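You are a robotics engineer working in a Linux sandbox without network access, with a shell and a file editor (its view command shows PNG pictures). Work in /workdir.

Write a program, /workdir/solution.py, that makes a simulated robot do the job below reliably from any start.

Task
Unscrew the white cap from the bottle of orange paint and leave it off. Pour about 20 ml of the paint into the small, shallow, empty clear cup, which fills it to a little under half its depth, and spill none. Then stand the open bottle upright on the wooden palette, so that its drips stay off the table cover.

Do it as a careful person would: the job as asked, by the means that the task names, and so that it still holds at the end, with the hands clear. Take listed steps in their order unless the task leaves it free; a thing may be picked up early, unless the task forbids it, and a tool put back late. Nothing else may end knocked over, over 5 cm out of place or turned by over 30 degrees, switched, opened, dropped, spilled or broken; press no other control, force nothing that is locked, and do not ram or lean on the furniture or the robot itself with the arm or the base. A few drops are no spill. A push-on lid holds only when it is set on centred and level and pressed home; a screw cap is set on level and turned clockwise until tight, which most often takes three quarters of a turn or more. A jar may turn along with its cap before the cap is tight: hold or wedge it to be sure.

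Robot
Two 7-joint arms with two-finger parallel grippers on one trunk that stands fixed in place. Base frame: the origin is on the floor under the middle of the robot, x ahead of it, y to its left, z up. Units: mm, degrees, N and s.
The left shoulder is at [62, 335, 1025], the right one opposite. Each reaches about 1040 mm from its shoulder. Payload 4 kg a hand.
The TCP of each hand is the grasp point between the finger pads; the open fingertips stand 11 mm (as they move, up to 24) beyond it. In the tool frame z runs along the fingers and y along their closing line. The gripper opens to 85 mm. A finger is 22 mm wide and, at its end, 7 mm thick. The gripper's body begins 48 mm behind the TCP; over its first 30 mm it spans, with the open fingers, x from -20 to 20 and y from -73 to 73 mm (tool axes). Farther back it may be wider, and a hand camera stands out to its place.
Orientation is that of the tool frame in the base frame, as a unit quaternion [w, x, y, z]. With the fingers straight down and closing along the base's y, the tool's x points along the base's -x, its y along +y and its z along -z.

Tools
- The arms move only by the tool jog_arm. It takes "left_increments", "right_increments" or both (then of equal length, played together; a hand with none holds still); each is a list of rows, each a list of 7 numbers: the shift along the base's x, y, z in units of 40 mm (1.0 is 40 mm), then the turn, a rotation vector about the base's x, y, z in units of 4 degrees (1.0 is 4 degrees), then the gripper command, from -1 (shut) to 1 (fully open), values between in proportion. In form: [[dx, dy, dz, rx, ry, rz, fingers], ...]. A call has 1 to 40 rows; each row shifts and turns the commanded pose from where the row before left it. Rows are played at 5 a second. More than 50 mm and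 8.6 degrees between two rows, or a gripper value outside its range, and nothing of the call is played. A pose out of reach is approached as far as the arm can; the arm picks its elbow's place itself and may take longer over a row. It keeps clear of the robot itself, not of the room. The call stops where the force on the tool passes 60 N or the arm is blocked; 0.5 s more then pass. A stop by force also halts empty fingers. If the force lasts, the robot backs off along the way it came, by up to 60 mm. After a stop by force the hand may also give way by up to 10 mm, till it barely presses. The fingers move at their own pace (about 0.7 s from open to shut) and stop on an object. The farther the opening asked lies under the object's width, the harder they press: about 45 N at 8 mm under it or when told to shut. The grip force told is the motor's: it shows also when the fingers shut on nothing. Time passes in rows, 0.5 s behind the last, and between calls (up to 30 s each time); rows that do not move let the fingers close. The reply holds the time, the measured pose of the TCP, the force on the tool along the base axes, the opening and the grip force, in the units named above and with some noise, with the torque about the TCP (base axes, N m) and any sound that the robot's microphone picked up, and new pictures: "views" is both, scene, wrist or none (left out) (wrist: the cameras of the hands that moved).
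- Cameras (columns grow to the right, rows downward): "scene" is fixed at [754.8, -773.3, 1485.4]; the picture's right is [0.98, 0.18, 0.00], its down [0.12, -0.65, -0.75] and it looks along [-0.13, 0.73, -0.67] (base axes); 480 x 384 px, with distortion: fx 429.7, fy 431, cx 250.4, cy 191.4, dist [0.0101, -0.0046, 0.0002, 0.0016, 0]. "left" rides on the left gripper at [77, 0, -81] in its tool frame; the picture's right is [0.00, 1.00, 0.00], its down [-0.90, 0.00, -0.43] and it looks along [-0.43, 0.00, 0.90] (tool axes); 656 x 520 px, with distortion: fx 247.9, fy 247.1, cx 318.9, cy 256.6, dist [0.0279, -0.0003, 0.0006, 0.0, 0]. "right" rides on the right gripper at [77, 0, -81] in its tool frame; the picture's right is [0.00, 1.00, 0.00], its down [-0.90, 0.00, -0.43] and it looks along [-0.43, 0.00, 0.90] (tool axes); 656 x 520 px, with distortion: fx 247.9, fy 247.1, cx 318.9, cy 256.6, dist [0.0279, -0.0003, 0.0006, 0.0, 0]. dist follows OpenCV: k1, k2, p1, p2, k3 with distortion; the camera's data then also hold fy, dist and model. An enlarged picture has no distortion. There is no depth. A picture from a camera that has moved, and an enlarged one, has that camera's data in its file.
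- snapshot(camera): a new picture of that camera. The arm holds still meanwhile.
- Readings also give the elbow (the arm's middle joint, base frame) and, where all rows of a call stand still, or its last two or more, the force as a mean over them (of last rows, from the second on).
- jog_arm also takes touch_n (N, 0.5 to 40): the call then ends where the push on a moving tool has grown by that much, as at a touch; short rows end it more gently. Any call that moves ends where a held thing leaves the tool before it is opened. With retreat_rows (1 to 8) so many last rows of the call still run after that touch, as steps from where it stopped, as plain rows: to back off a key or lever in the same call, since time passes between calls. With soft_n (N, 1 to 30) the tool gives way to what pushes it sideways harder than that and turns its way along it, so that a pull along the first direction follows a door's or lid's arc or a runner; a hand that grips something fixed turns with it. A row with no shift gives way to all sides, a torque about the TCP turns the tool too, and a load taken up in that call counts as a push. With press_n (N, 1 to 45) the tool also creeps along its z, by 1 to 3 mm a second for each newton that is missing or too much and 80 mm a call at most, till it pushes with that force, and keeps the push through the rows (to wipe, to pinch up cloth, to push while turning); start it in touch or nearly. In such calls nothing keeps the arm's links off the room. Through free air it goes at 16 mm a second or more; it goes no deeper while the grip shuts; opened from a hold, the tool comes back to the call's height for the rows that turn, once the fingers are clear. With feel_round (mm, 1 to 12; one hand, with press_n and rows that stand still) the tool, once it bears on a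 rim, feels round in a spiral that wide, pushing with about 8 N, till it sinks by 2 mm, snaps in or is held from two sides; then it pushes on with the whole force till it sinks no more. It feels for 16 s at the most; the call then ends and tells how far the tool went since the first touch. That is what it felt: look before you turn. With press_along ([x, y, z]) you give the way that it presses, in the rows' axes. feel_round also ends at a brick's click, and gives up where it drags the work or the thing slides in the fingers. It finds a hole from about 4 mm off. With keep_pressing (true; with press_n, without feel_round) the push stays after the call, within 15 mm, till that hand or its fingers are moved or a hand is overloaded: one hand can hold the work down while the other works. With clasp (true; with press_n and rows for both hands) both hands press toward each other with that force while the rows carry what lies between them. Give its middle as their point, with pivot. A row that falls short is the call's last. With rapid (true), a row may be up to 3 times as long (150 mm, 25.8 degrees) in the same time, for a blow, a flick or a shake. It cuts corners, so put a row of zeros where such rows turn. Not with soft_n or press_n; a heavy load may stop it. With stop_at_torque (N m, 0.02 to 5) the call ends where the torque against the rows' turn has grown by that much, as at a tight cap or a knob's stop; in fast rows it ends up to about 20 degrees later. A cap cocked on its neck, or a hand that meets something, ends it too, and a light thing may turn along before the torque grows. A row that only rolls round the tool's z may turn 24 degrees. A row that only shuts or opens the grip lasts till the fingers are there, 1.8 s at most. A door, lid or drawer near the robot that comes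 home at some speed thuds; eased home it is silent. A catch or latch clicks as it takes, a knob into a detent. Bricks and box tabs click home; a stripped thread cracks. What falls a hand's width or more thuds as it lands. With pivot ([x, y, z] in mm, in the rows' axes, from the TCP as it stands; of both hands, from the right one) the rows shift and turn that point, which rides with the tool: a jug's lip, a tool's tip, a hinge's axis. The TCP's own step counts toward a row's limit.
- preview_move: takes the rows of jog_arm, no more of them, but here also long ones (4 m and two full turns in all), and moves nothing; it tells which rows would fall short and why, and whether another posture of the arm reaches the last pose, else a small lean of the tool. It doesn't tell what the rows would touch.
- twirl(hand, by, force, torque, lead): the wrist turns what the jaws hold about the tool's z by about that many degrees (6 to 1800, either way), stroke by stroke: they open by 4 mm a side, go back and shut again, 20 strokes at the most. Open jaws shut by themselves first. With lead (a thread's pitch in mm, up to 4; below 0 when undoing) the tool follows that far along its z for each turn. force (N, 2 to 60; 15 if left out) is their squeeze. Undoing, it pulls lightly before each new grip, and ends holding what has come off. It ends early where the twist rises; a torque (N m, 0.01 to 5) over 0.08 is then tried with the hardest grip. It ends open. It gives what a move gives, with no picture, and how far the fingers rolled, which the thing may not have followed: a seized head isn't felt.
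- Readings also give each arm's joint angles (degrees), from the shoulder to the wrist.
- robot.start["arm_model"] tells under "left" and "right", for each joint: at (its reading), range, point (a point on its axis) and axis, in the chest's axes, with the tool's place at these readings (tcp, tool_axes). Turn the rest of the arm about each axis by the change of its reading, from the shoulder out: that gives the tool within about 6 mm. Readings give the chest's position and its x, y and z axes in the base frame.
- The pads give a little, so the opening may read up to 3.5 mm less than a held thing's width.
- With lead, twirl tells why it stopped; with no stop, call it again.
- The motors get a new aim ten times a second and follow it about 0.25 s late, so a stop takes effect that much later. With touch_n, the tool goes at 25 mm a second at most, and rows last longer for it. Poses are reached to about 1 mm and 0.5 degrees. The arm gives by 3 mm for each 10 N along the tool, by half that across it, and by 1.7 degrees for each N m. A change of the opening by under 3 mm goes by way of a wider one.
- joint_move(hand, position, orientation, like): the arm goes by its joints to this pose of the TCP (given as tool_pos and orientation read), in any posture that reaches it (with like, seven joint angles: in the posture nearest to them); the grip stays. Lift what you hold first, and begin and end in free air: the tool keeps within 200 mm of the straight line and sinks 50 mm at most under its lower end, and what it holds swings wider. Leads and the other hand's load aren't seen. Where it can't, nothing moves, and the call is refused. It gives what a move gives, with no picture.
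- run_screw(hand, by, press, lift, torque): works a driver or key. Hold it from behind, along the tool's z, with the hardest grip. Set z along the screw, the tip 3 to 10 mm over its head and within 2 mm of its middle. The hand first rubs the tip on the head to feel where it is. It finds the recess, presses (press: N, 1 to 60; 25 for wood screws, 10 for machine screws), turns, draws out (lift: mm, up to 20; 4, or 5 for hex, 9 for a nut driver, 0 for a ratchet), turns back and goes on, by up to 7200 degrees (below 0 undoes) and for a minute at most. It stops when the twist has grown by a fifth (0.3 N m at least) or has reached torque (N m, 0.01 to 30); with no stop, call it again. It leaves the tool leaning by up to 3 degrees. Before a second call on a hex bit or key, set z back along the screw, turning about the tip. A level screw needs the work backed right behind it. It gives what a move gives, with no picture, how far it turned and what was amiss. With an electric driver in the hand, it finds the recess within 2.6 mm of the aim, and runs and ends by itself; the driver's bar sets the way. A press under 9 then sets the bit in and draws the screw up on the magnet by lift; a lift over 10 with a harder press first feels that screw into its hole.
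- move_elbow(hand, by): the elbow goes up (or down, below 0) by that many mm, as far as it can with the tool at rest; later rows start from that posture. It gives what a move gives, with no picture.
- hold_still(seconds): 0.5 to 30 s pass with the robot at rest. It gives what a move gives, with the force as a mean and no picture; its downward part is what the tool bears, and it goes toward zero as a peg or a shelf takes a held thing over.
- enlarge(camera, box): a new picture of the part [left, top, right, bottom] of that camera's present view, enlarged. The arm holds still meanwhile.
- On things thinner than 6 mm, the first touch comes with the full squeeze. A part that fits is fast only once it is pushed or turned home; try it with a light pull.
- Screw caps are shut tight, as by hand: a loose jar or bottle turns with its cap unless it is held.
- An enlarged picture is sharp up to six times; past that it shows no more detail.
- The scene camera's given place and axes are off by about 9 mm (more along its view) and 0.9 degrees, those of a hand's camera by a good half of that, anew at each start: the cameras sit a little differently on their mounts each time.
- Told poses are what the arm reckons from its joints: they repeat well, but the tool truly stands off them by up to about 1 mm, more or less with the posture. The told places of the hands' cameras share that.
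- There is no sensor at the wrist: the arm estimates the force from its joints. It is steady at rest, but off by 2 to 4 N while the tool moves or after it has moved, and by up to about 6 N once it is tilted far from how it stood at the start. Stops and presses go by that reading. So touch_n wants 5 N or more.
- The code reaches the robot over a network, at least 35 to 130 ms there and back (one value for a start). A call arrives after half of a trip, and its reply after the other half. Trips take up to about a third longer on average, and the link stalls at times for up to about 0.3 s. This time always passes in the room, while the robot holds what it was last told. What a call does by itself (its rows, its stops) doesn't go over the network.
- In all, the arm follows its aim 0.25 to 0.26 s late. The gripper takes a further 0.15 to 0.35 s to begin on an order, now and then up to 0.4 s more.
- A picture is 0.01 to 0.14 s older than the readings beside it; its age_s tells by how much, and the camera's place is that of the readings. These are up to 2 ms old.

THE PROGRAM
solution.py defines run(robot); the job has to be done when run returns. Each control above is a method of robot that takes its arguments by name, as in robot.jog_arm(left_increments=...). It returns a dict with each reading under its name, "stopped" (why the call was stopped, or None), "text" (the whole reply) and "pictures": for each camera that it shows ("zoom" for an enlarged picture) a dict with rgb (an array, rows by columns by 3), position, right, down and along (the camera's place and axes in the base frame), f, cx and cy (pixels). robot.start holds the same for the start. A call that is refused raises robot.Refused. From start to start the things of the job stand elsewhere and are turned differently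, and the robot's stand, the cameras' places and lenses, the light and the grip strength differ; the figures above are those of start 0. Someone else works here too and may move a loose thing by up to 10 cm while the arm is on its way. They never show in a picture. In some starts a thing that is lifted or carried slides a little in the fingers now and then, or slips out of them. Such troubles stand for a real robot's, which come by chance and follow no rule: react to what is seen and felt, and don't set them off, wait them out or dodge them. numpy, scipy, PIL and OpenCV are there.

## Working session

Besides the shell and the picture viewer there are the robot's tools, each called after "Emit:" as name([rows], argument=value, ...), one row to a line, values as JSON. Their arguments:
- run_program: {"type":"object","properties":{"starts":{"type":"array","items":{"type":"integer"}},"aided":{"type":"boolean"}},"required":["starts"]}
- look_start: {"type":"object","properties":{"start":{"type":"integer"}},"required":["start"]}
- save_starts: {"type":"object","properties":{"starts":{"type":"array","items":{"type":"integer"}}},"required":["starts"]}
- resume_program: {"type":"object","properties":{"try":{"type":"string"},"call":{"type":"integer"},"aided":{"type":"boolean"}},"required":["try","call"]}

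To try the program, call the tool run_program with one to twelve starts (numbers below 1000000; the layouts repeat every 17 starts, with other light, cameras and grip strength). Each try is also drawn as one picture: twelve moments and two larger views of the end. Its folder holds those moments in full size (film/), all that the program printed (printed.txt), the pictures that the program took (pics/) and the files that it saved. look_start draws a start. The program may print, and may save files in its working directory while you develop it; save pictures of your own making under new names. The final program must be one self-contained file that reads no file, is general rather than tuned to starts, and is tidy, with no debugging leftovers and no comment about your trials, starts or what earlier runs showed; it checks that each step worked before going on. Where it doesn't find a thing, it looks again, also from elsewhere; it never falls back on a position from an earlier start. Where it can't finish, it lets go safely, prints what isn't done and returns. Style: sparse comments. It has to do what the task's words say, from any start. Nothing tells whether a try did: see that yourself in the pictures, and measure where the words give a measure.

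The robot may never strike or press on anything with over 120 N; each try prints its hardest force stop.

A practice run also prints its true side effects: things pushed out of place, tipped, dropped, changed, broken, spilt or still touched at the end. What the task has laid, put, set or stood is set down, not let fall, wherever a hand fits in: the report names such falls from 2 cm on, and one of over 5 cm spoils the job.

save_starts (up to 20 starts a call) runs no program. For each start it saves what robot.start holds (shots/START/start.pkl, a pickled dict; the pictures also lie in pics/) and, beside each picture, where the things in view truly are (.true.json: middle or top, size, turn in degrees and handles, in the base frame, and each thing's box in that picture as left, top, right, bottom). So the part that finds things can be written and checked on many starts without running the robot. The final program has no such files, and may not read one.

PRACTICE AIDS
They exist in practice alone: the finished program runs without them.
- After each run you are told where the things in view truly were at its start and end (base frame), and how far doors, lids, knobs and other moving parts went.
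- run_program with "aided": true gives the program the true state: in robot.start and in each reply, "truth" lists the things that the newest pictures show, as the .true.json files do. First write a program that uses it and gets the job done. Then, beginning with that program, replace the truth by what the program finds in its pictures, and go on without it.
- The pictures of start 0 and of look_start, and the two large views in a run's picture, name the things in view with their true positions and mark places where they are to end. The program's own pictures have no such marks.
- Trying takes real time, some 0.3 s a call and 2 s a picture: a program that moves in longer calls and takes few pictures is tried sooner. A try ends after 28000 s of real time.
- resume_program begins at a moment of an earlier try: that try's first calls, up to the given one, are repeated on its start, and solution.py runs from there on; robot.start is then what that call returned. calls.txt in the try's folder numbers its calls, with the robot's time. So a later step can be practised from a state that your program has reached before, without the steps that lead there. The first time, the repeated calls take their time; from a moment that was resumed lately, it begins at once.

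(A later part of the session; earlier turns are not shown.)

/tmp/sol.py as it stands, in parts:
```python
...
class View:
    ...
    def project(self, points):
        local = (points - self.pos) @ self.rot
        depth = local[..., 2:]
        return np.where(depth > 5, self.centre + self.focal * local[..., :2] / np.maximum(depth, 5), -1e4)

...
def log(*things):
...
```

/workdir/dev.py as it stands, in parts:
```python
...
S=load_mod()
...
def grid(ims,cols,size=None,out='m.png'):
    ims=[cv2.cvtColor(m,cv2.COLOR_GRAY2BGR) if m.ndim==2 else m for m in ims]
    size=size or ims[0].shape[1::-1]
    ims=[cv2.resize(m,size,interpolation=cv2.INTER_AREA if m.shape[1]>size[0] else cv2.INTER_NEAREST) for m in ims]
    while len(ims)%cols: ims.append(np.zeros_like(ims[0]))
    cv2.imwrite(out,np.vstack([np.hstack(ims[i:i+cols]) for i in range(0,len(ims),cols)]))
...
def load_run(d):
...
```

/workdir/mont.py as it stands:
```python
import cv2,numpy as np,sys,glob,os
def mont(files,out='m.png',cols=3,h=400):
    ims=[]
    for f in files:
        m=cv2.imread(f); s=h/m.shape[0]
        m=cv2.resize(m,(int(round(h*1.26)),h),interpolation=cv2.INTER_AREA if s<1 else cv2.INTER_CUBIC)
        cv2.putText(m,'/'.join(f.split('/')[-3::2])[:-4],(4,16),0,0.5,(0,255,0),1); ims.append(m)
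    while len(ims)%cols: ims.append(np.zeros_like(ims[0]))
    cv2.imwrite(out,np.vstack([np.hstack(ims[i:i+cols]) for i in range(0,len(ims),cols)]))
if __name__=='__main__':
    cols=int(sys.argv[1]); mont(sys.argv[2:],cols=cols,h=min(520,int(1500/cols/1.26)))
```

```bash
cd /workdir && ls runs/016_start111/pics | grep zoom.png | tr '\n' ' '; Z=$(ls runs/016_start111/pics/*zoom.png | tail -12); python3 mont.py 4 $Z; cp m.png m1.png; ls runs/016_start100/pics/*.png | tail -30 | tr '\n' ' '; grep -E "^[0-9]+ (pour|rim|poured)" runs/016_start106/log.txt | cut -c1-200 | tail -16;  grep -E "seat|closed" runs/016_start111/log.txt | cut -c1-100
```

```text
118_zoom.png 124_zoom.png 127_zoom.png 130_zoom.png 133_zoom.png 137_zoom.png 140_zoom.png 143_zoom.png 146_zoom.png 149_zoom.png 152_zoom.png 155_zoom.png 159_zoom.png 162_zoom.png 165_zoom.png 168_zoom.png 171_zoom.png 174_zoom.png 177_zoom.png 181_zoom.png 183_zoom.png 185_zoom.png 188_zoom.png runs/016_start100/pics/196_zoom.png runs/016_start100/pics/198_zoom.png runs/016_start100/pics/201_zoom.png runs/016_start100/pics/202_right.png runs/016_start100/pics/206_left.png runs/016_start100/pics/208_right.png runs/016_start100/pics/209_left.png runs/016_start100/pics/211_right.png runs/016_start100/pics/212_left.png runs/016_start100/pics/214_right.png runs/016_start100/pics/215_left.png runs/016_start100/pics/217_right.png runs/016_start100/pics/222_left.png runs/016_start100/pics/223_right.png runs/016_start100/pics/225_left.png runs/016_start100/pics/226_right.png runs/016_start100/pics/233_left.png runs/016_start100/pics/234_right.png runs/016_start100/pics/239_left.png runs/016_start100/pics/242_left.png runs/016_start100/pics/243_right.png runs/016_start100/pics/249_left.png runs/016_start100/pics/251_left.png runs/016_start100/pics/252_right.png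 runs/016_start100/pics/258_left.png runs/016_start100/pics/260_left.png runs/016_start100/pics/261_right.png runs/016_start100/pics/266_left.png runs/016_start100/pics/268_left.png runs/016_start100/pics/269_right.png 106 pour 139.50 75 0.00 0.00 0.29 60.0
109 pour 140.80 76 0.00 0.00 0.29 60.0
112 pour 142.10 77 0.00 0.00 0.29 60.0
115 pour 143.60 78 0.00 0.00 0.29 60.0
118 pour 144.90 79 0.31 0.11 0.29 60.0
121 pour 146.20 80 0.30 0.11 0.28 60.0
124 pour 147.40 81 5.62 2.13 0.29 60.0
126 pour 148.50 81 7.11 2.96 0.29 60.0
128 pour 149.50 81 9.27 1.74 0.29 60.0
130 pour 150.50 81 10.62 1.75 0.29 60.0
132 pour 151.60 81 11.08 0.86 0.28 60.0
134 pour 152.60 81.40 12.92 1.09 0.29 60.0
136 pour 153.60 81.40 13.30 1.11 0.29 60.0
138 pour 154.60 81.40 15.02 1.05 0.30 60.0
140 pour 155.60 81.40 17.21 1.95 0.30 60.0
145 poured 18.55
30 closed [r t=56 p=[ 932. -104.  835.] j=[ 27.  80.   2.  56. -50. -50.  31.] F=[ 2.  1. -1.] op=61
34   seat [-0.6, -0.2, -0.9, -0.3] 0.42 [r t=63 p=[ 933. -103.  850.] j=[ 27.  79.   2.  56. -50. -4
37   seat [-0.7, -0.2, -0.5, -0.6] 0.42 [r t=65 p=[ 888. -108.  850.] j=[ 29.  75.   2.  69. -48. -5
40   seat [-0.6, -0.4, -0.6, -0.6] 0.41 [r t=67 p=[ 845. -110.  849.] j=[ 30.  72.   2.  79. -46. -6
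43   seat [-0.8, -0.4, -0.8, -0.7] 0.38 [r t=69 p=[ 801. -114.  850.] j=[ 32.  69.   0.  88. -45. -6
46   seat [-0.6, -0.6, -0.2, -0.6] 0.38 [r t=71 p=[ 757. -118.  850.] j=[ 34.  68.  -0.  97. -46. -7
49   seat [-0.6, -0.5, -0.6, -0.5] 0.40 [r t=73 p=[ 713. -121.  850.] j=[ 36.  66.  -1. 104. -48. -7
52   seat [-0.3, -0.3, -0.6, -0.6] 0.39 [r t=75 p=[ 668. -124.  850.] j=[ 38.  66.  -3. 111. -50. -8
55   seat [-0.8, -0.5, -0.5, -0.7] 0.38 [r t=77 p=[ 626. -127.  850.] j=[ 41.  66.  -4. 117. -53. -8
58   seat [-1.0, -0.6, -0.5, -1.3] 0.34 [r t=78 p=[ 597. -102.  850.] j=[ 45.  66.  -6. 117. -58. -9
61   seat [-0.9, -0.5, -0.2, -1.3] 0.34 [r t=80 p=[568. -79. 850.] j=[ 48.  67. -10. 117. -63. -93. 
64   seat [-1.3, -0.7, -0.2, -1.0] 0.36 [r t=82 p=[541. -55. 850.] j=[ 53.  67. -12. 116. -67. -95. 
88   seat [-1.3, -0.3, -0.1, -0.0] 0.58 [r t=153 p=[542. -55. 850.] j=[ 53.  67. -11. 116. -67. -95.
91   seat [-1.5, -0.1, -0.3, 0.1] 0.61 [r t=155 p=[577. -67. 850.] j=[ 50.  67. -10. 110. -69. -91. 
94   seat [-1.7, -0.1, -0.1, 0.1] 0.60 [r t=157 p=[613. -78. 850.] j=[ 47.  67.  -9. 103. -71. -88. 
97   seat [-1.7, -0.3, -0.2, 0.2] 0.61 [r t=158 p=[617. -76. 850.] j=[ 47.  68.  -9. 101. -71. -89. 
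102   seat [-1.4, -0.7, 0.4, -0.0] 0.56 [r t=161 p=[623. -58. 850.] j=[ 50.  69.  -7.  95. -75. -86.
104   seat [-1.6, -0.6, 0.2, 1.4] 0.56 [r t=164 p=[625. -55. 851.] j=[ 51.  70.  -5.  92. -78. -87. 
106   seat [-1.8, -0.3, 0.2, 1.4] 0.57 [r t=164 p=[625. -55. 851.] j=[ 51.  70.  -5.  92. -78. -87. 
109   seat [-1.4, -1.0, 0.4, 1.3] 0.58 [r t=166 p=[623. -56. 850.] j=[ 52.  70.  -5.  92. -78. -87. 
112   seat [-1.7, -0.9, 0.3, 1.5] 0.57 [r t=167 p=[624. -57. 851.] j=[ 52.  70.  -4.  92. -79. -87. 
115   seat [-1.4, -0.5, 0.5, 1.6] 0.57 [r t=168 p=[622. -58. 850.] j=[ 52.  71.  -4.  92. -79. -87. 
118   seat [-1.6, -0.6, 0.3, 1.3] 0.57 [r t=170 p=[622. -59. 848.] j=[ 53.  71.  -3.  92. -79. -87. 
121   seat [0.6, -0.9, 0.2, -1.0] 0.58 [r t=172 p=[622. -61. 847.] j=[ 53.  71.  -3.  92. -80. -87. 
124   seat [-2.7, -1.0, -0.0, 0.3] 0.58 [r t=173 p=[622. -60. 845.] j=[ 53.  72.  -2.  90. -80. -88.
127   seat [-2.7, -0.9, -0.2, -0.3] 0.58 [r t=174 p=[624. -61. 845.] j=[ 53.  72.  -2.  90. -80. -88
130   seat [-3.1, -1.0, -0.2, -0.5] 0.58 [r t=176 p=[625. -62. 845.] j=[ 53.  72.  -2.  91. -80. -87
133   seat [-2.5, -0.8, -0.2, -0.0] 0.58 [r t=177 p=[625. -61. 844.] j=[ 53.  72.  -2.  90. -80. -87
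136   seat [-2.6, -0.8, 0.2, -0.2] 0.57 [r t=178 p=[624. -61. 844.] j=[ 54.  73.  -2.  90. -80. -88.
139   seat [-3.0, -0.7, -0.2, -0.2] 0.56 [r t=179 p=[625. -62. 844.] j=[ 53.  72.  -2.  90. -80. -87
142   seat [-2.4, -1.1, 0.1, -0.2] 0.57 [r t=181 p=[625. -61. 843.] j=[ 54.  73.  -2.  90. -80. -88.
145   seat [-2.5, -0.7, -0.2, 0.5] 0.55 [r t=182 p=[624. -62. 845.] j=[ 54.  73.  -2.  90. -80. -87.
148   seat [-2.4, -0.9, 0.0, 0.3] 0.53 [r t=184 p=[624. -61. 844.] j=[ 54.  73.  -2.  90. -80. -87. 
151   seat [-2.6, -0.9, 0.0, 0.4] 0.55 [r t=185 p=[624. -60. 844.] j=[ 54.  73.  -1.  90. -80. -88. 
154   seat [-2.6, -1.0, 0.1, 0.4] 0.54 [r t=186 p=[624. -60. 844.] j=[ 54.  73.  -1.  90. -80. -88. 
157   seat [-2.7, -0.9, 0.0, 0.5] 0.55 [r t=188 p=[624. -60. 844.] j=[ 54.  73.  -1.  90. -81. -88. 
167   seat [-2.9, -0.8, -0.2, -0.6] 0.59 [r t=197 p=[624. -62. 847.] j=[ 53.  71.  -2.  92. -80. -86
172   seat [-6.5, -0.6, 3.5, 0.1] 0.54 [r t=206 p=[616. -76. 850.] j=[ 47.  68.  -9. 102. -70. -88. 
175   seat [-6.6, -0.3, 3.3, 0.1] 0.54 [r t=208 p=[ 649. -107.  850.] j=[ 43.  67.  -6. 103. -66. -8
178   seat [-5.9, -0.4, 3.6, -0.1] 0.54 [r t=209 p=[ 679. -137.  850.] j=[ 39.  67.  -4. 102. -62. -
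181   seat [-6.4, -0.3, 3.5, -0.0] 0.54 [r t=211 p=[ 712. -168.  849.] j=[ 35.  67.  -2. 101. -57. -
184   seat [-7.0, -0.2, 3.1, 0.2] 0.57 [r t=213 p=[ 744. -199.  850.] j=[ 31.  67.   0. 100. -52. -7
187   seat [-6.7, 0.0, 3.6, 0.0] 0.58 [r t=214 p=[ 775. -229.  850.] j=[ 27.  68.   2.  97. -49. -72
190   seat [-6.2, -0.3, 3.5, -2.2] 0.59 [r t=216 p=[ 807. -260.  850.] j=[ 23.  68.   4.  94. -45. -
193   seat [-5.6, -0.1, 3.7, -2.6] 0.60 [r t=218 p=[ 839. -291.  850.] j=[ 20.  69.   5.  89. -42. -
```

View /workdir/m1.png

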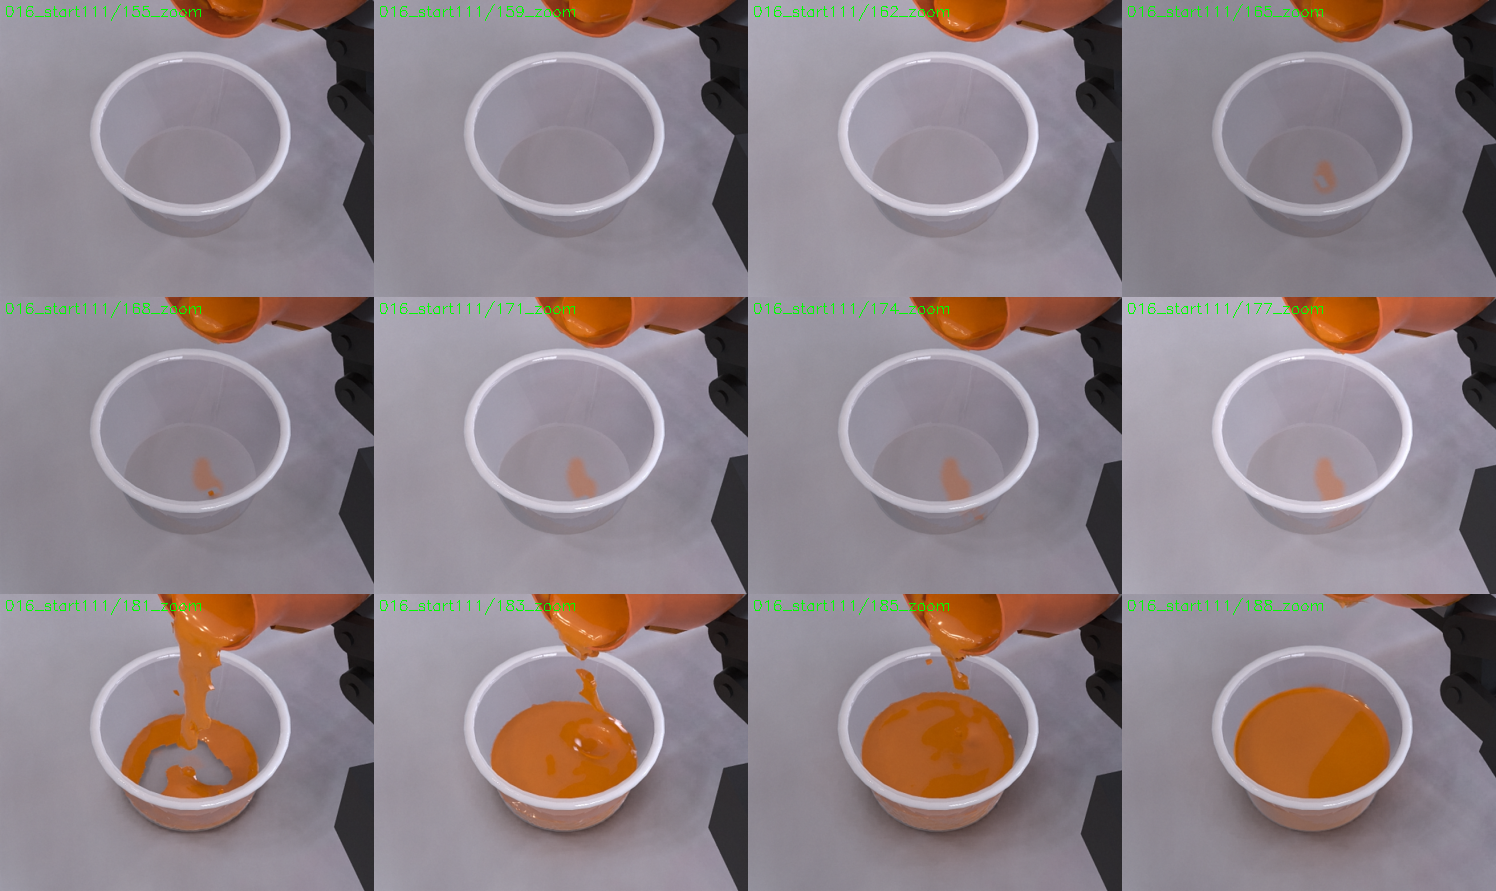

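```bash
cd /workdir && cat > t19.py <<'E'
import glob,re
for d in sorted(glob.glob('runs/01[3-9]_*')+glob.glob('runs/02*')):
    try: L=open(d+'/log.txt').read().splitlines()
    except: continue
    P=[l.split() for l in L if re.match(r'\d+ pour ',l)]
    P=[(float(p[2]),float(p[3]),float(p[4]),float(p[5])) for p in P]
    F=[l.split()[2] for l in L if re.match(r'\d+ poured',l)]
    s=' '.join(f"{p[1]:g}:{p[2]:.1f}" for p in P if p[2]>0.015)
    print(d[5:],s,'| r',P[-1][3] if P else '', 'dt',round(P[-1][0]-P[-2][0],1) if P else '','F',F)
E
python3 t19.py
```

```text
013_start2 80:2.9 80:4.5 80:6.0 80:7.0 80:7.5 80.4:7.2 80.8:7.8 81.2:9.8 81.2:11.0 81.2:13.3 81.2:13.6 81.6:15.0 81.6:15.7 82:17.2 82:19.3 | r 2.09 dt 1.0 F ['20.74']
014_start0 79:0.3 80:2.6 80.4:3.9 80.4:6.8 80.4:6.6 80.4:8.5 80.8:10.1 80.8:10.8 81.2:12.4 81.6:14.2 81.6:14.7 82:16.9 82:19.1 | r 1.87 dt 1.2 F ['21.49']
014_start10 79:0.4 80:2.8 80:4.7 80:6.5 80:7.0 80:7.1 80.4:8.0 80.8:9.5 80.8:10.9 80.8:12.2 80.8:12.7 81.2:15.1 81.2:15.1 81.2:17.0 81.6:17.8 81.6:19.1 | r 0.96 dt 1.1 F ['19.54']
014_start16 79:0.3 80:3.7 80:6.1 80:7.2 80:7.8 80.4:8.3 80.8:8.1 81.2:10.3 81.6:12.1 81.6:14.4 81.6:16.9 81.6:16.7 81.6:18.9 | r 0.95 dt 1.1 F ['20.71']
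014_start5 80:1.8 80.4:2.5 80.4:3.8 80.8:6.7 80.8:7.2 80.8:9.0 80.8:10.5 80.8:12.2 80.8:12.5 81.2:14.6 81.2:15.0 81.2:16.4 81.6:16.9 82:17.8 82.4:18.9 | r 0.93 dt 1.1 F ['21.76']
014_start7 79:0.1 80:2.9 80:3.8 80:5.3 80:7.0 80:6.8 80.4:7.7 80.8:8.6 81.2:11.4 81.2:12.5 81.2:14.8 81.2:14.8 81.6:16.8 82:17.9 82:19.1 | r 0.96 dt 1.2 F ['21.79']
014_start9 79:0.4 80:1.7 80.4:4.8 80.4:6.5 80.4:7.2 80.8:8.4 81.2:9.8 81.2:10.8 81.2:13.0 81.2:14.8 81.2:15.5 81.2:17.0 81.6:17.9 82:19.3 | r 0.96 dt 1.2 F ['20.23']
015_start1 79:0.8 80:1.8 80.4:4.1 80.4:5.6 80.4:7.0 80.4:8.3 80.4:9.6 80.4:10.9 80.4:11.0 80.8:12.6 81.2:13.1 81.6:15.0 81.6:16.1 81.6:17.4 81.6:18.9 | r 1.25 dt 1.2 F ['20.89']
015_start11 79:1.2 79.4:2.2 79.8:3.2 80.2:6.9 80.2:7.2 80.2:9.1 80.6:10.7 80.6:11.7 80.6:13.0 81:15.4 81:15.3 81.4:17.8 81.8:19.8 | r 1.81 dt 1.2 F ['21.41']
015_start12 79:0.1 80:1.8 80.4:4.0 80.4:7.0 80.4:7.0 80.4:8.5 80.8:9.2 80.8:10.7 80.8:11.7 80.8:12.8 81.2:14.9 81.2:14.9 81.6:16.8 82:17.1 82.4:19.1 | r 1.03 dt 1.1 F ['20.44']
015_start13 79:0.5 80:0.3 81:6.4 81:7.4 81:9.2 81:10.8 81:12.3 81:12.9 81.4:15.0 81.4:15.1 81.4:17.0 81.8:18.0 | r 1.4 dt 1.0 F ['20.20']
015_start14 79:0.1 80:2.0 80.4:2.1 80.8:7.5 80.8:8.2 80.8:9.1 81.2:11.1 81.2:11.9 81.2:13.3 81.2:15.4 81.2:15.3 81.6:17.4 82:17.8 82:19.6 | r 1.02 dt 1.0 F ['22.20']
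015_start15 79:0.1 80:2.5 80.4:4.2 80.4:6.0 80.4:6.6 80.4:6.5 80.8:7.1 81.2:8.4 81.6:10.3 81.6:12.4 81.6:14.5 81.6:14.6 81.6:16.2 82:16.7 82:18.9 | r 1.34 dt 1.0 F ['20.79']
015_start27 79:0.4 80:1.6 80.4:4.2 80.4:6.7 80.4:7.2 80.4:7.6 80.8:8.9 81.2:10.9 81.2:12.6 81.2:13.6 81.2:15.3 81.2:15.7 81.6:17.4 82:18.9 | r 1.36 dt 1.2 F ['20.58']
015_start3 79:0.7 80:1.8 80.4:3.9 80.4:6.8 80.4:6.8 80.4:8.7 80.8:9.8 80.8:10.5 81.2:12.4 81.2:14.7 81.2:15.7 81.2:16.9 81.6:17.0 82:19.2 | r 0.98 dt 1.2 F ['21.14']
015_start36 79:1.1 79.4:0.2 80.4:3.6 80.8:6.8 80.8:7.0 80.8:8.2 81.2:9.7 81.2:10.9 81.2:13.1 81.2:13.9 81.2:14.8 81.6:16.7 81.6:17.2 81.6:18.9 | r 0.94 dt 1.1 F ['20.71']
015_start4 79:0.3 80:1.6 80.4:2.7 80.4:5.0 80.4:6.8 80.4:7.2 80.4:8.8 80.8:9.1 81.2:10.7 81.6:12.8 81.6:13.9 81.6:15.0 81.6:16.9 81.6:17.6 81.6:19.6 | r 1.36 dt 1.0 F ['20.56']
015_start6 80:1.8 80.4:3.0 80.4:5.0 80.4:6.2 80.4:6.7 80.8:6.9 81.2:8.6 81.6:10.6 81.6:10.7 81.6:12.9 81.6:14.9 81.6:15.0 81.6:17.0 82:18.9 | r 1.88 dt 1.0 F ['20.26']
015_start8 78:0.1 79:1.0 79.4:1.9 79.8:4.9 79.8:6.8 79.8:6.3 80.2:6.9 80.6:8.8 80.6:10.7 80.6:12.4 80.6:12.8 81:14.7 81:14.8 81.4:16.9 81.8:19.1 | r 1.97 dt 1.1 F ['20.91']
016_start100 79:0.4 80:1.8 80.4:5.2 80.4:6.3 80.4:7.2 80.8:8.4 81.2:10.1 81.2:11.2 81.2:12.9 81.2:14.3 81.2:15.2 81.2:16.8 81.2:17.1 81.6:17.9 | r 0.48 dt 1.1 F ['20.53']
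016_start101 80:1.7 80.4:2.7 80.4:4.5 80.4:6.1 80.4:6.8 80.4:6.9 80.8:7.0 81.2:9.0 81.6:10.7 81.6:12.9 81.6:15.2 81.6:15.2 81.6:17.0 82:18.1 | r 1.26 dt 1.2 F ['20.05']
016_start102 79:0.5 80:3.2 80.4:4.3 80.4:6.2 80.4:6.6 80.8:8.4 81.2:10.6 81.2:11.4 81.2:12.4 81.6:14.7 81.6:15.9 81.6:17.6 | r 1.22 dt 1.2 F ['19.75']
016_start103 79:0.1 80:0.5 81:5.1 81:7.0 81:9.0 81:10.9 81:12.7 81:13.0 81.4:14.8 81.8:16.2 81.8:17.2 81.8:19.3 | r 1.39 dt 1.1 F ['21.58']
016_start104 79:0.9 80:2.6 80.4:3.6 80.4:7.0 80.4:7.0 80.4:8.7 80.8:9.2 81.2:10.8 81.6:13.0 81.6:14.9 81.6:17.1 | r 1.77 dt 1.2 F ['19.10']
016_start105 79:1.6 79.4:2.0 79.8:4.2 79.8:6.5 79.8:7.1 79.8:7.1 80.2:7.1 80.6:9.1 81:10.9 81:12.8 81:13.0 81.4:15.2 81.4:16.6 81.4:17.6 | r 1.04 dt 1.1 F ['20.28']
016_start106 79:0.3 80:0.3 81:5.6 81:7.1 81:9.3 81:10.6 81:11.1 81.4:12.9 81.4:13.3 81.4:15.0 81.4:17.2 | r 1.95 dt 1.0 F ['18.55']
016_start107 79:0.3 80:2.0 80.4:4.2 80.4:6.4 80.4:7.3 80.4:7.5 80.8:9.1 81.2:10.9 81.2:10.9 81.6:12.7 82:15.3 82:17.5 | r 2.27 dt 1.1 F ['19.56']
016_start108 80:1.2 80.4:2.2 80.8:6.6 80.8:7.0 80.8:8.6 81.2:9.0 81.6:10.9 81.6:12.8 81.6:15.0 81.6:16.6 81.6:17.6 | r 1.16 dt 1.1 F ['19.41']
016_start109 79:0.7 80:3.2 80:4.2 80:6.5 80:6.9 80:8.1 80.4:8.8 80.8:10.5 80.8:12.3 80.8:14.6 80.8:14.8 80.8:14.8 81.2:16.7 81.6:18.2 | r 1.43 dt 1.2 F ['20.17']
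016_start110 80:2.6 80:5.1 80:6.7 80:6.8 80.4:7.1 80.8:7.2 81.2:7.8 81.6:10.6 81.6:10.9 81.6:12.9 81.6:15.0 81.6:15.2 81.6:17.3 | r 1.14 dt 1.0 F ['19.17']
016_start111 79:0.0 80:0.1 81:0.1 82:0.1 83:0.1 84:4.5 84:12.9 84:19.2 | r 6.71 dt 1.1 F ['23.05']
```

```bash
cd /workdir && python3 mont.py 3 runs/016_start100/pics/{214_right,217_right,222_left,223_right,225_left,226_right,233_left,234_right,243_right}.png; cp m.png m2.png
```

```text
(no output)
```

View /workdir/m2.png

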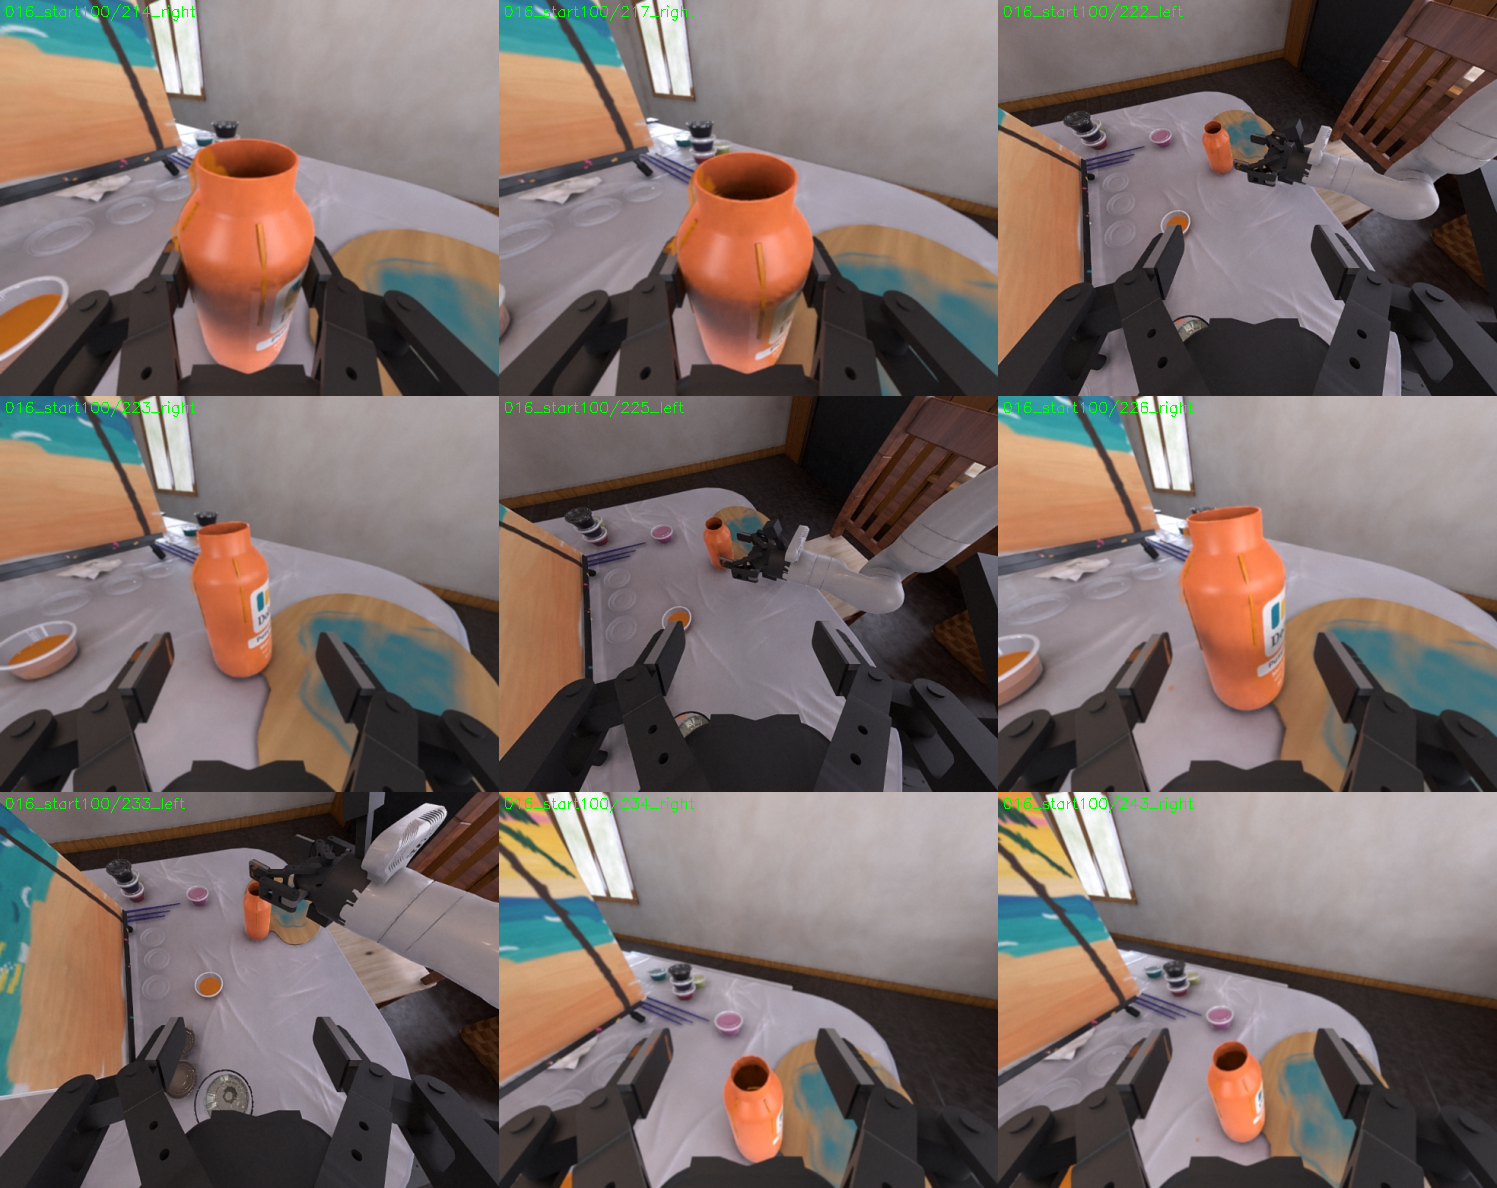

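```bash
cd /workdir && head -32 runs/016_start108/log.txt | cut -c1-170; for d in runs/016_*; do echo $d $(grep -E "found" $d/log.txt | cut -d' ' -f3-6 | tr '\n' ' ') "|" $(grep -m2 "relook bottle" $d/log.txt | cut -d' ' -f6-10 | tr '\n' ' '); done; ls runs/016_start108; cat runs/016_start108/printed.txt
```

```text
7 survey [l t=11 p=[ 500.  254. 1089.] j=[102. -28.  90. 103.   1.  52.  51.] F=[-1.  1.  2.] op=85.2 ez=1399]
14 survey [r t=22 p=[ 500. -408. 1090.] j=[119. -19. 147.  90. -27.  76.  98.] F=[ 2.  1. -0.] op=85.2 ez=1424]
15 found bottle [655.7, -121.5] 0.48
15 found cup [632.7, 77.6] 0.11
15 found glass [590.9, 173.4] 0.04
15 found palette [769.7, -290.4] 0.97
16 staged [r t=47 p=[ 650. -138. 1090.] j=[ -8.  32.  -2. 115.  65. -66. -30.] F=[ 2. -0. -1.] op=85.2 ez=1383] [l t=47 p=[ 500.  253. 1089.] j=[-10.   7.   4. 102. -39. 
16 watch 47.08 40.00
17 fly [l t=50 p=[ 526.  193. 1045.] j=[-17.  18.  -5. 108. -60.  60. 114.] F=[-1.  1.  2.] op=85.2 ez=1425]
18 fly [r t=52 p=[ 608. -178.  985.] j=[-14.  45.  -0. 124.  65. -79. -11.] F=[ 3. -0. -0.] op=85.2 ez=1325]
20   relook bottle lr [656.7, -123.5] 0.44 2.29
20   relook cup lr [635.2, 75.5] 0.14 3.19
23   relook bottle lr [661.9, -114.4] 0.81 10.50
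23 MOVED bottle
23   relook cup lr [635.3, 75.6] 0.15 3.21
26 watch 47.08 40.00
27 fly [l t=62 p=[ 528.  199. 1044.] j=[-17.  18.  -5. 108. -59.  60. 114.] F=[-2.  1.  1.] op=85.2 ez=1424]
28 fly [r t=65 p=[ 614. -171.  984.] j=[-12.  45.   0. 123.  64. -78. -11.] F=[ 2.  0. -1.] op=85.2 ez=1323]
30   relook bottle lr [662.9, -114.1] 0.54 0.99
30   relook cup lr [634.7, 76.2] 0.14 2.45
33   relook bottle lr [661.7, -113.8] 0.81 1.22
33   relook cup lr [635.2, 76.1] 0.15 2.87
36   relook bottle lr [661.9, -114.3] 0.78 0.47
36   relook cup lr [635.0, 76.2] 0.15 2.66
40 closed [r t=73 p=[ 659. -117.  835.] j=[ -6.  68.  -4. 110.  55. -80.   0.] F=[ 3.  0. -0.] op=61.2 ez=1182] [-1.4, -2.4, 1.1, -2.3] 0.44
40 route [[661.9, -114.3, 50.0], [566.8, -23.1, 50.0]]
40 watch 50.83 40.00
41 fly [l t=76 p=[ 499.  238. 1036.] j=[-19.  19.  -3. 103. -48.  68. 115.] F=[-1.  0.  1.] op=85.2 ez=1423]
42   relook cup l [634.2, 77.1] 0.10 1.59
44   seat [-1.7, 0.1, -0.4, -2.2] 0.45 [r t=78 p=[ 660. -117.  849.] j=[ -6.  66.  -4. 110.  55. -79.  -1.] F=[ 3. -0. -2.] op=61.2 ez=1195]
45   relook cup l [634.1, 77.0] 0.10 1.44
47   seat [-1.6, -0.2, 0.1, -2.5] 0.42 [r t=79 p=[627. -87. 850.] j=[ -4.  66.  -6. 117.  50. -82.   6.] F=[ 2. -0. -3.] op=61.2 ez=1194]
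runs/016_start100 bottle [717.2, 112.2] 0.56 cup [848.0, 58.3] 0.11 glass [696.3, 213.8] 0.09 palette [817.6, -276.6] 1.00 | lr [717.8, 112.7] 0.65 0.75 lr [717.6, 112.8] 0.66 0.21
runs/016_start101 bottle [690.7, -70.9] 0.47 cup [610.7, 69.6] 0.11 glass [627.4, 214.9] 0.09 palette [808.3, -257.0] 0.99 | lr [694.5, -69.3] 0.53 4.08 lr [694.7, -69.0] 0.82 0.37
runs/016_start102 bottle [881.4, -80.9] 0.49 cup [791.8, -1.5] 0.10 glass [592.2, 176.5] 0.09 palette [754.2, -312.1] 0.99 | lr [881.6, -81.8] 0.53 0.90 lr [883.1, -78.4] 0.72 3.71
runs/016_start103 bottle [824.6, 27.2] 0.54 cup [703.9, 95.7] 0.11 glass [626.8, 213.4] 0.10 palette [805.2, -257.3] 0.99 | lr [824.8, 26.9] 0.58 0.43 lr [826.0, 27.8] 0.81 1.54
runs/016_start104 bottle [689.1, -61.7] 0.45 cup [565.1, 138.3] 0.12 glass [627.9, 213.2] 0.12 palette [805.5, -257.6] 1.00 | lr [690.6, -59.3] 0.52 2.80 lr [690.4, -59.0] 0.77 0.32
runs/016_start105 bottle [655.4, -56.6] 0.54 cup [568.4, 135.3] 0.11 glass [629.6, 212.7] 0.11 palette [771.4, -308.4] 0.98 | lr [656.8, -56.1] 0.65 1.53 lr [656.9, -56.4] 0.92 0.37
runs/016_start106 bottle [587.1, 94.5] 0.45 cup [465.7, 191.2] 0.11 glass [627.3, 213.5] 0.10 palette [805.5, -255.8] 1.00 | lr [588.0, 93.2] 0.43 1.62 lr [588.6, 94.1] 0.66 1.14
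runs/016_start107 bottle [752.0, -0.3] 0.59 cup [748.6, -116.0] 0.10 glass [662.8, 177.5] 0.10 palette [842.4, -293.5] 0.99 | lr [753.2, -1.0] 0.64 1.35 lr [753.0, -0.5] 0.88 0.53
runs/016_start108 bottle [655.7, -121.5] 0.48 cup [632.7, 77.6] 0.11 glass [590.9, 173.4] 0.04 palette [769.7, -290.4] 0.97 | lr [656.7, -123.5] 0.44 2.29 lr [661.9, -114.4] 0.81 10.50
runs/016_start109 bottle [479.8, -342.0] 0.48 cup [665.8, -540.1] 0.13 glass [644.2, -293.1] 0.09 palette [439.1, -751.3] 0.99 | lr [482.2, -338.2] 0.53 4.53 lr [481.8, -339.2] 0.77 1.04
runs/016_start110 bottle [834.7, -48.7] 0.50 cup [699.1, 53.4] 0.10 glass [629.4, 212.9] 0.08 palette [753.7, -260.0] 0.99 | lr [835.2, -48.3] 0.55 0.69 lr [833.2, -48.5] 0.73 1.97
runs/016_start111 bottle [934.7, -103.6] 0.48 cup [648.1, -0.2] 0.11 glass [662.9, 178.0] 0.10 palette [842.6, -291.5] 0.99 | r [936.0, -104.8] 0.48 1.78 lr [935.9, -104.9] 0.70 0.12
calls.txt
film
film.png
log.txt
pics
printed.txt
solution.py
Done: the cap is off, the cup holds about 19.4 ml and the bottle stands on the palette.
```

```bash
cd /workdir && for d in runs/016_*; do echo $d; grep -E "set down|standing" $d/log.txt | tail -2 | cut -c1-120; grep "closed" $d/log.txt | sed 's/.*ez=//' ; done; grep -E "at cap|twirl|cap down|route" runs/016_start108/log.txt | cut -c1-200
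cat > t20.py <<'E'
from dev import *
for n in (108,101,109):
    views,cams=load_run(f'runs/016_start{n}')
    print(n,{k:c.offset.round(2).tolist() for k,c in cams.items()})
E
python3 t20.py
```

```text
runs/016_start100
78 set down [r t=151 p=[749.   3. 842.] j=[ 19.  70. -13.  99.  -1. -73.  13.] F=[2. 1. 1.] op=60.1 ez=1171]
194 set down [r t=230 p=[ 830. -150.  850.] j=[ 17.  70. -11.  89. -28. -70.  19.] F=[-1.  2. -1.] op=60.1 ez=1170]
1133] [0.4, -0.2, 0.1, -1.1] 0.40
1167] [2.1, 0.1, 0.6, -0.7] 0.58
runs/016_start101
207 set down [r t=227 p=[ 805. -257.  838.] j=[ -2.  69.  -6. 102.  10. -74.   5.] F=[-1. -4.  6.] op=60.0 ez=1177]
212 standing [811.7, -257.2] 0.61
1180] [-2.5, -1.0, -0.2, -1.3] 0.49
1169] [-3.5, -0.8, -0.4, -0.2] 0.63
runs/016_start102
206 set down [r t=225 p=[ 750. -311.  842.] j=[ 16.  68.  -1. 107. -38. -80.   4.] F=[-0.  1.  4.] op=60.1 ez=1186]
211 standing [758.3, -321.4] 0.55
1144] [-0.1, 1.6, -1.6, -0.7] 0.45
runs/016_start103
194 set down [r t=210 p=[ 802. -258.  838.] j=[  6.  69.   6. 103.   7. -76.  -6.] F=[-2.  3. -0.] op=60.1 ez=1178]
199 standing [805.8, -256.9] 0.66
1151] [-2.0, 0.1, -0.5, -1.0] 0.47
runs/016_start104
181 set down [r t=214 p=[ 802. -258.  842.] j=[ -3.  68.  -7. 103.  10. -74.   5.] F=[-0. -1.  0.] op=60.0 ez=1181]
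186 standing [809.7, -262.8] 0.59
1178] [-2.8, -0.4, 0.0, -1.1] 0.45
runs/016_start105
185 set down [r t=202 p=[ 768. -308.  838.] j=[ 24.  69.  19. 109. -25. -74. -14.] F=[-2.  2. -1.] op=61.5 ez=1172]
190 standing [773.3, -309.2] 0.78
1180] [-3.2, -0.3, -0.9, -1.7] 0.54
runs/016_start106
185 set down [r t=192 p=[ 802. -256.  838.] j=[ 17.  70.  22. 103.   3. -77. -21.] F=[3. 1. 3.] op=60.0 ez=1163]
190 standing [807.7, -260.2] 0.49
1181] [-0.5, -0.3, -0.4, 1.3] 0.40
runs/016_start107
194 set down [r t=208 p=[ 838. -292.  838.] j=[ 11.  71.  -8.  88. -36. -71.  18.] F=[0. 2. 2.] op=59.9 ez=1160]
199 standing [842.5, -295.8] 0.74
1176] [-2.4, -1.9, 0.6, -1.5] 0.50
runs/016_start108
195 set down [r t=226 p=[ 766. -290.  842.] j=[-10.  68. -11. 110.  15. -79.  10.] F=[0. 1. 4.] op=59.6 ez=1181]
201 standing [766.7, -299.0] 0.67
1182] [-1.4, -2.4, 1.1, -2.3] 0.44
runs/016_start109
216 set down [r t=240 p=[ 456. -751.  838.] j=[-77.  68.  -1. 114.  66. -84.   2.] F=[-2. -0. -0.] op=61.6 ez=1183]
221 standing [456.1, -761.0] 0.52
1175] [-3.3, -0.3, -0.5, -1.0] 0.45
runs/016_start110
195 set down [r t=192 p=[ 750. -259.  839.] j=[ 19.  67.   2. 109. -28. -80.   0.] F=[0. 0. 2.] op=61.4 ez=1186]
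200 standing [760.8, -267.2] 0.59
1158] [0.5, 0.5, 3.2, 0.0] 0.47
runs/016_start111
199 set down [r t=221 p=[ 839. -290.  844.] j=[ 20.  70.   5.  89. -42. -64.  10.] F=[1. 2. 5.] op=60.1 ez=1168]
205 standing [846.9, -297.1] 0.49
1094] [-0.9, 0.7, 1.9, -0.5] 0.40
40 route [[661.9, -114.3, 50.0], [566.8, -23.1, 50.0]]
61 at cap [l t=97 p=[567. -22. 905.] j=[ 16.  57. -49.  56.  40.  81.  74.] F=[ 1. -0.  2.] op=70.4 ez=1259]
62 STOP twirl it has come off its thread and is still held
62 twirl [l t=125 p=[560. -29. 916.] j=[  42.   48.   16.   57.  -13.   76. -159.] F=[ 0.  1. -1.] op=48.8 ez=1303]
69 cap down [l t=138 p=[423. 132. 783.] j=[  1.  45. -41. 111.  44.  41. -40.] F=[ 1. -0.  1.] op=48.8 ez=1327]
72 route [[566.8, -23.1, 50.0], [662.8, -11.1, 20.0], [660.8, 0.5, 20.0]]
164 route [[660.8, 0.5, 20.0], [769.7, -290.4, 10.0]]
108 {'scene': [0.74, -5.3, 9.86, -0.47, 0.22, -0.31], 'left': [3.9, 0.82, 14.8, 0.17, -0.17, -0.11], 'right': [0.89, -2.14, -11.8, -0.28, -0.1, 0.15]}
101 {'scene': [-5.71, 7.78, 4.18, 0.54, -0.4, -0.25], 'left': [-1.74, 6.3, -3.75, 0.42, -0.14, 0.12], 'right': [-2.51, 0.77, 6.28, -0.74, 0.56, -0.0]}
109 {'scene': [3.99, 1.36, -17.18, -0.47, -0.08, 0.37], 'left': [1.69, -2.25, 5.31, 0.27, -0.75, -0.04], 'right': [4.46, -0.61, -11.08, -0.2, 0.03, -0.31]}
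```

```bash
cd /workdir && cat > t21.py <<'E'
from dev import *
ims=[]
for n in (108,101,109):
    views,cams=load_run(f'runs/016_start{n}')
    sv=list(views.values())[:9]
    for side in ('left','right'):
        vs=[v for v in sv if v.camera.name==side]
        mx=np.max([v.rgb for v in vs],0)
        v=vs[0]
        # tool frame from told camera pose
        C=np.array([[0,1,0],[-0.9,0,-0.43],[-0.43,0,0.9]]).T
        a=np.radians(25.5); C=np.array([[0,1,0],[-np.cos(a),0,-np.sin(a)],[-np.sin(a),0,np.cos(a)]]).T
        R=v.told_rot@C.T; p=v.told_pos-R@S.CAMERA_MOUNT
        im=cv2.resize(np.clip((mx/255.)**0.6*255,0,255).astype(np.uint8)[...,::-1],None,fx=3,fy=3,interpolation=cv2.INTER_CUBIC)
        for s in (-1,1):
            P=np.array([[11,49.5,-10],[11,49.5,11],[11,42.5,11],[-11,42.5,11],[-11,42.5,-25]])*[1,s,1]
            px=v.project(P@R.T+p)
            cv2.polylines(im,[np.round((px+.5)*3-.5).astype(np.int32)],False,(0,255,0),1)
        ims.append(im[750:1250,550:1400])
        print(n,side,R.round(3).tolist(),p)
grid(ims,2)
E
python3 t21.py; python3 - <<'E'
import json,glob
for f in sorted(glob.glob('/workdir/runs/016_start108/pics/000*.json')): print(open(f).read()[:700])
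E
```

```text
108 left [[-1.0, 0.001, -0.001], [0.001, 1.0, -0.002], [0.001, -0.002, -1.0]] [ 444.3  116.2 1086.3]
108 right [[-1.0, -0.001, 0.003], [-0.001, 1.0, -0.002], [-0.003, -0.002, -1.0]] [ 475.1 -270.8 1087.8]
101 left [[-1.0, 0.0, -0.0], [-0.0, 1.0, 0.001], [0.0, 0.001, -1.0]] [ 444.3  119.1 1100.5]
101 right [[-1.0, -0.0, 0.001], [-0.0, 1.0, 0.0], [-0.001, 0.0, -1.0]] [ 448.1 -309.1 1067.5]
109 left [[-1.0, -0.002, -0.001], [-0.002, 1.0, -0.001], [0.001, -0.001, -1.0]] [ 370.6  -63.5 1140.2]
109 right [[-1.0, -0.001, -0.0], [-0.001, 1.0, -0.0], [0.0, -0.0, -1.0]] [ 407.8 -509.5 1094.4]
{"position": [367.4, 116.4, 1167.4], "right": [0.0006, 1.0, -0.0022], "down": [0.9029, 0.0004, 0.4299], "along": [0.4299, -0.0023, -0.9029], "f": 247.9, "cx": 318.9, "cy": 256.6, "fy": 247.1, "dist": [0.0279, -0.0003, 0.0006, 0.0, 0], "model": "radial", "age_s": 0.123}
{"position": [397.9, -270.8, 1168.6], "right": [-0.0014, 1.0, -0.0017], "down": [0.9014, 0.002, 0.433], "along": [0.433, -0.0009, -0.9014], "f": 247.9, "cx": 318.9, "cy": 256.6, "fy": 247.1, "dist": [0.0279, -0.0003, 0.0006, 0.0, 0], "model": "radial", "age_s": 0.126}
{"position": [763.9, -814.5, 1466.5], "right": [0.991, 0.1335, 0.0], "down": [0.0826, -0.6128, -0.7859], "along": [-0.1049, 0.7788, -0.6184], "f": 471.7, "cx": 250.4, "cy": 191.4, "fy": 473.1, "dist": [0.0101, -0.0046, 0.0002, 0.0016, 0], "model": "radial", "age_s": 0.122}
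```

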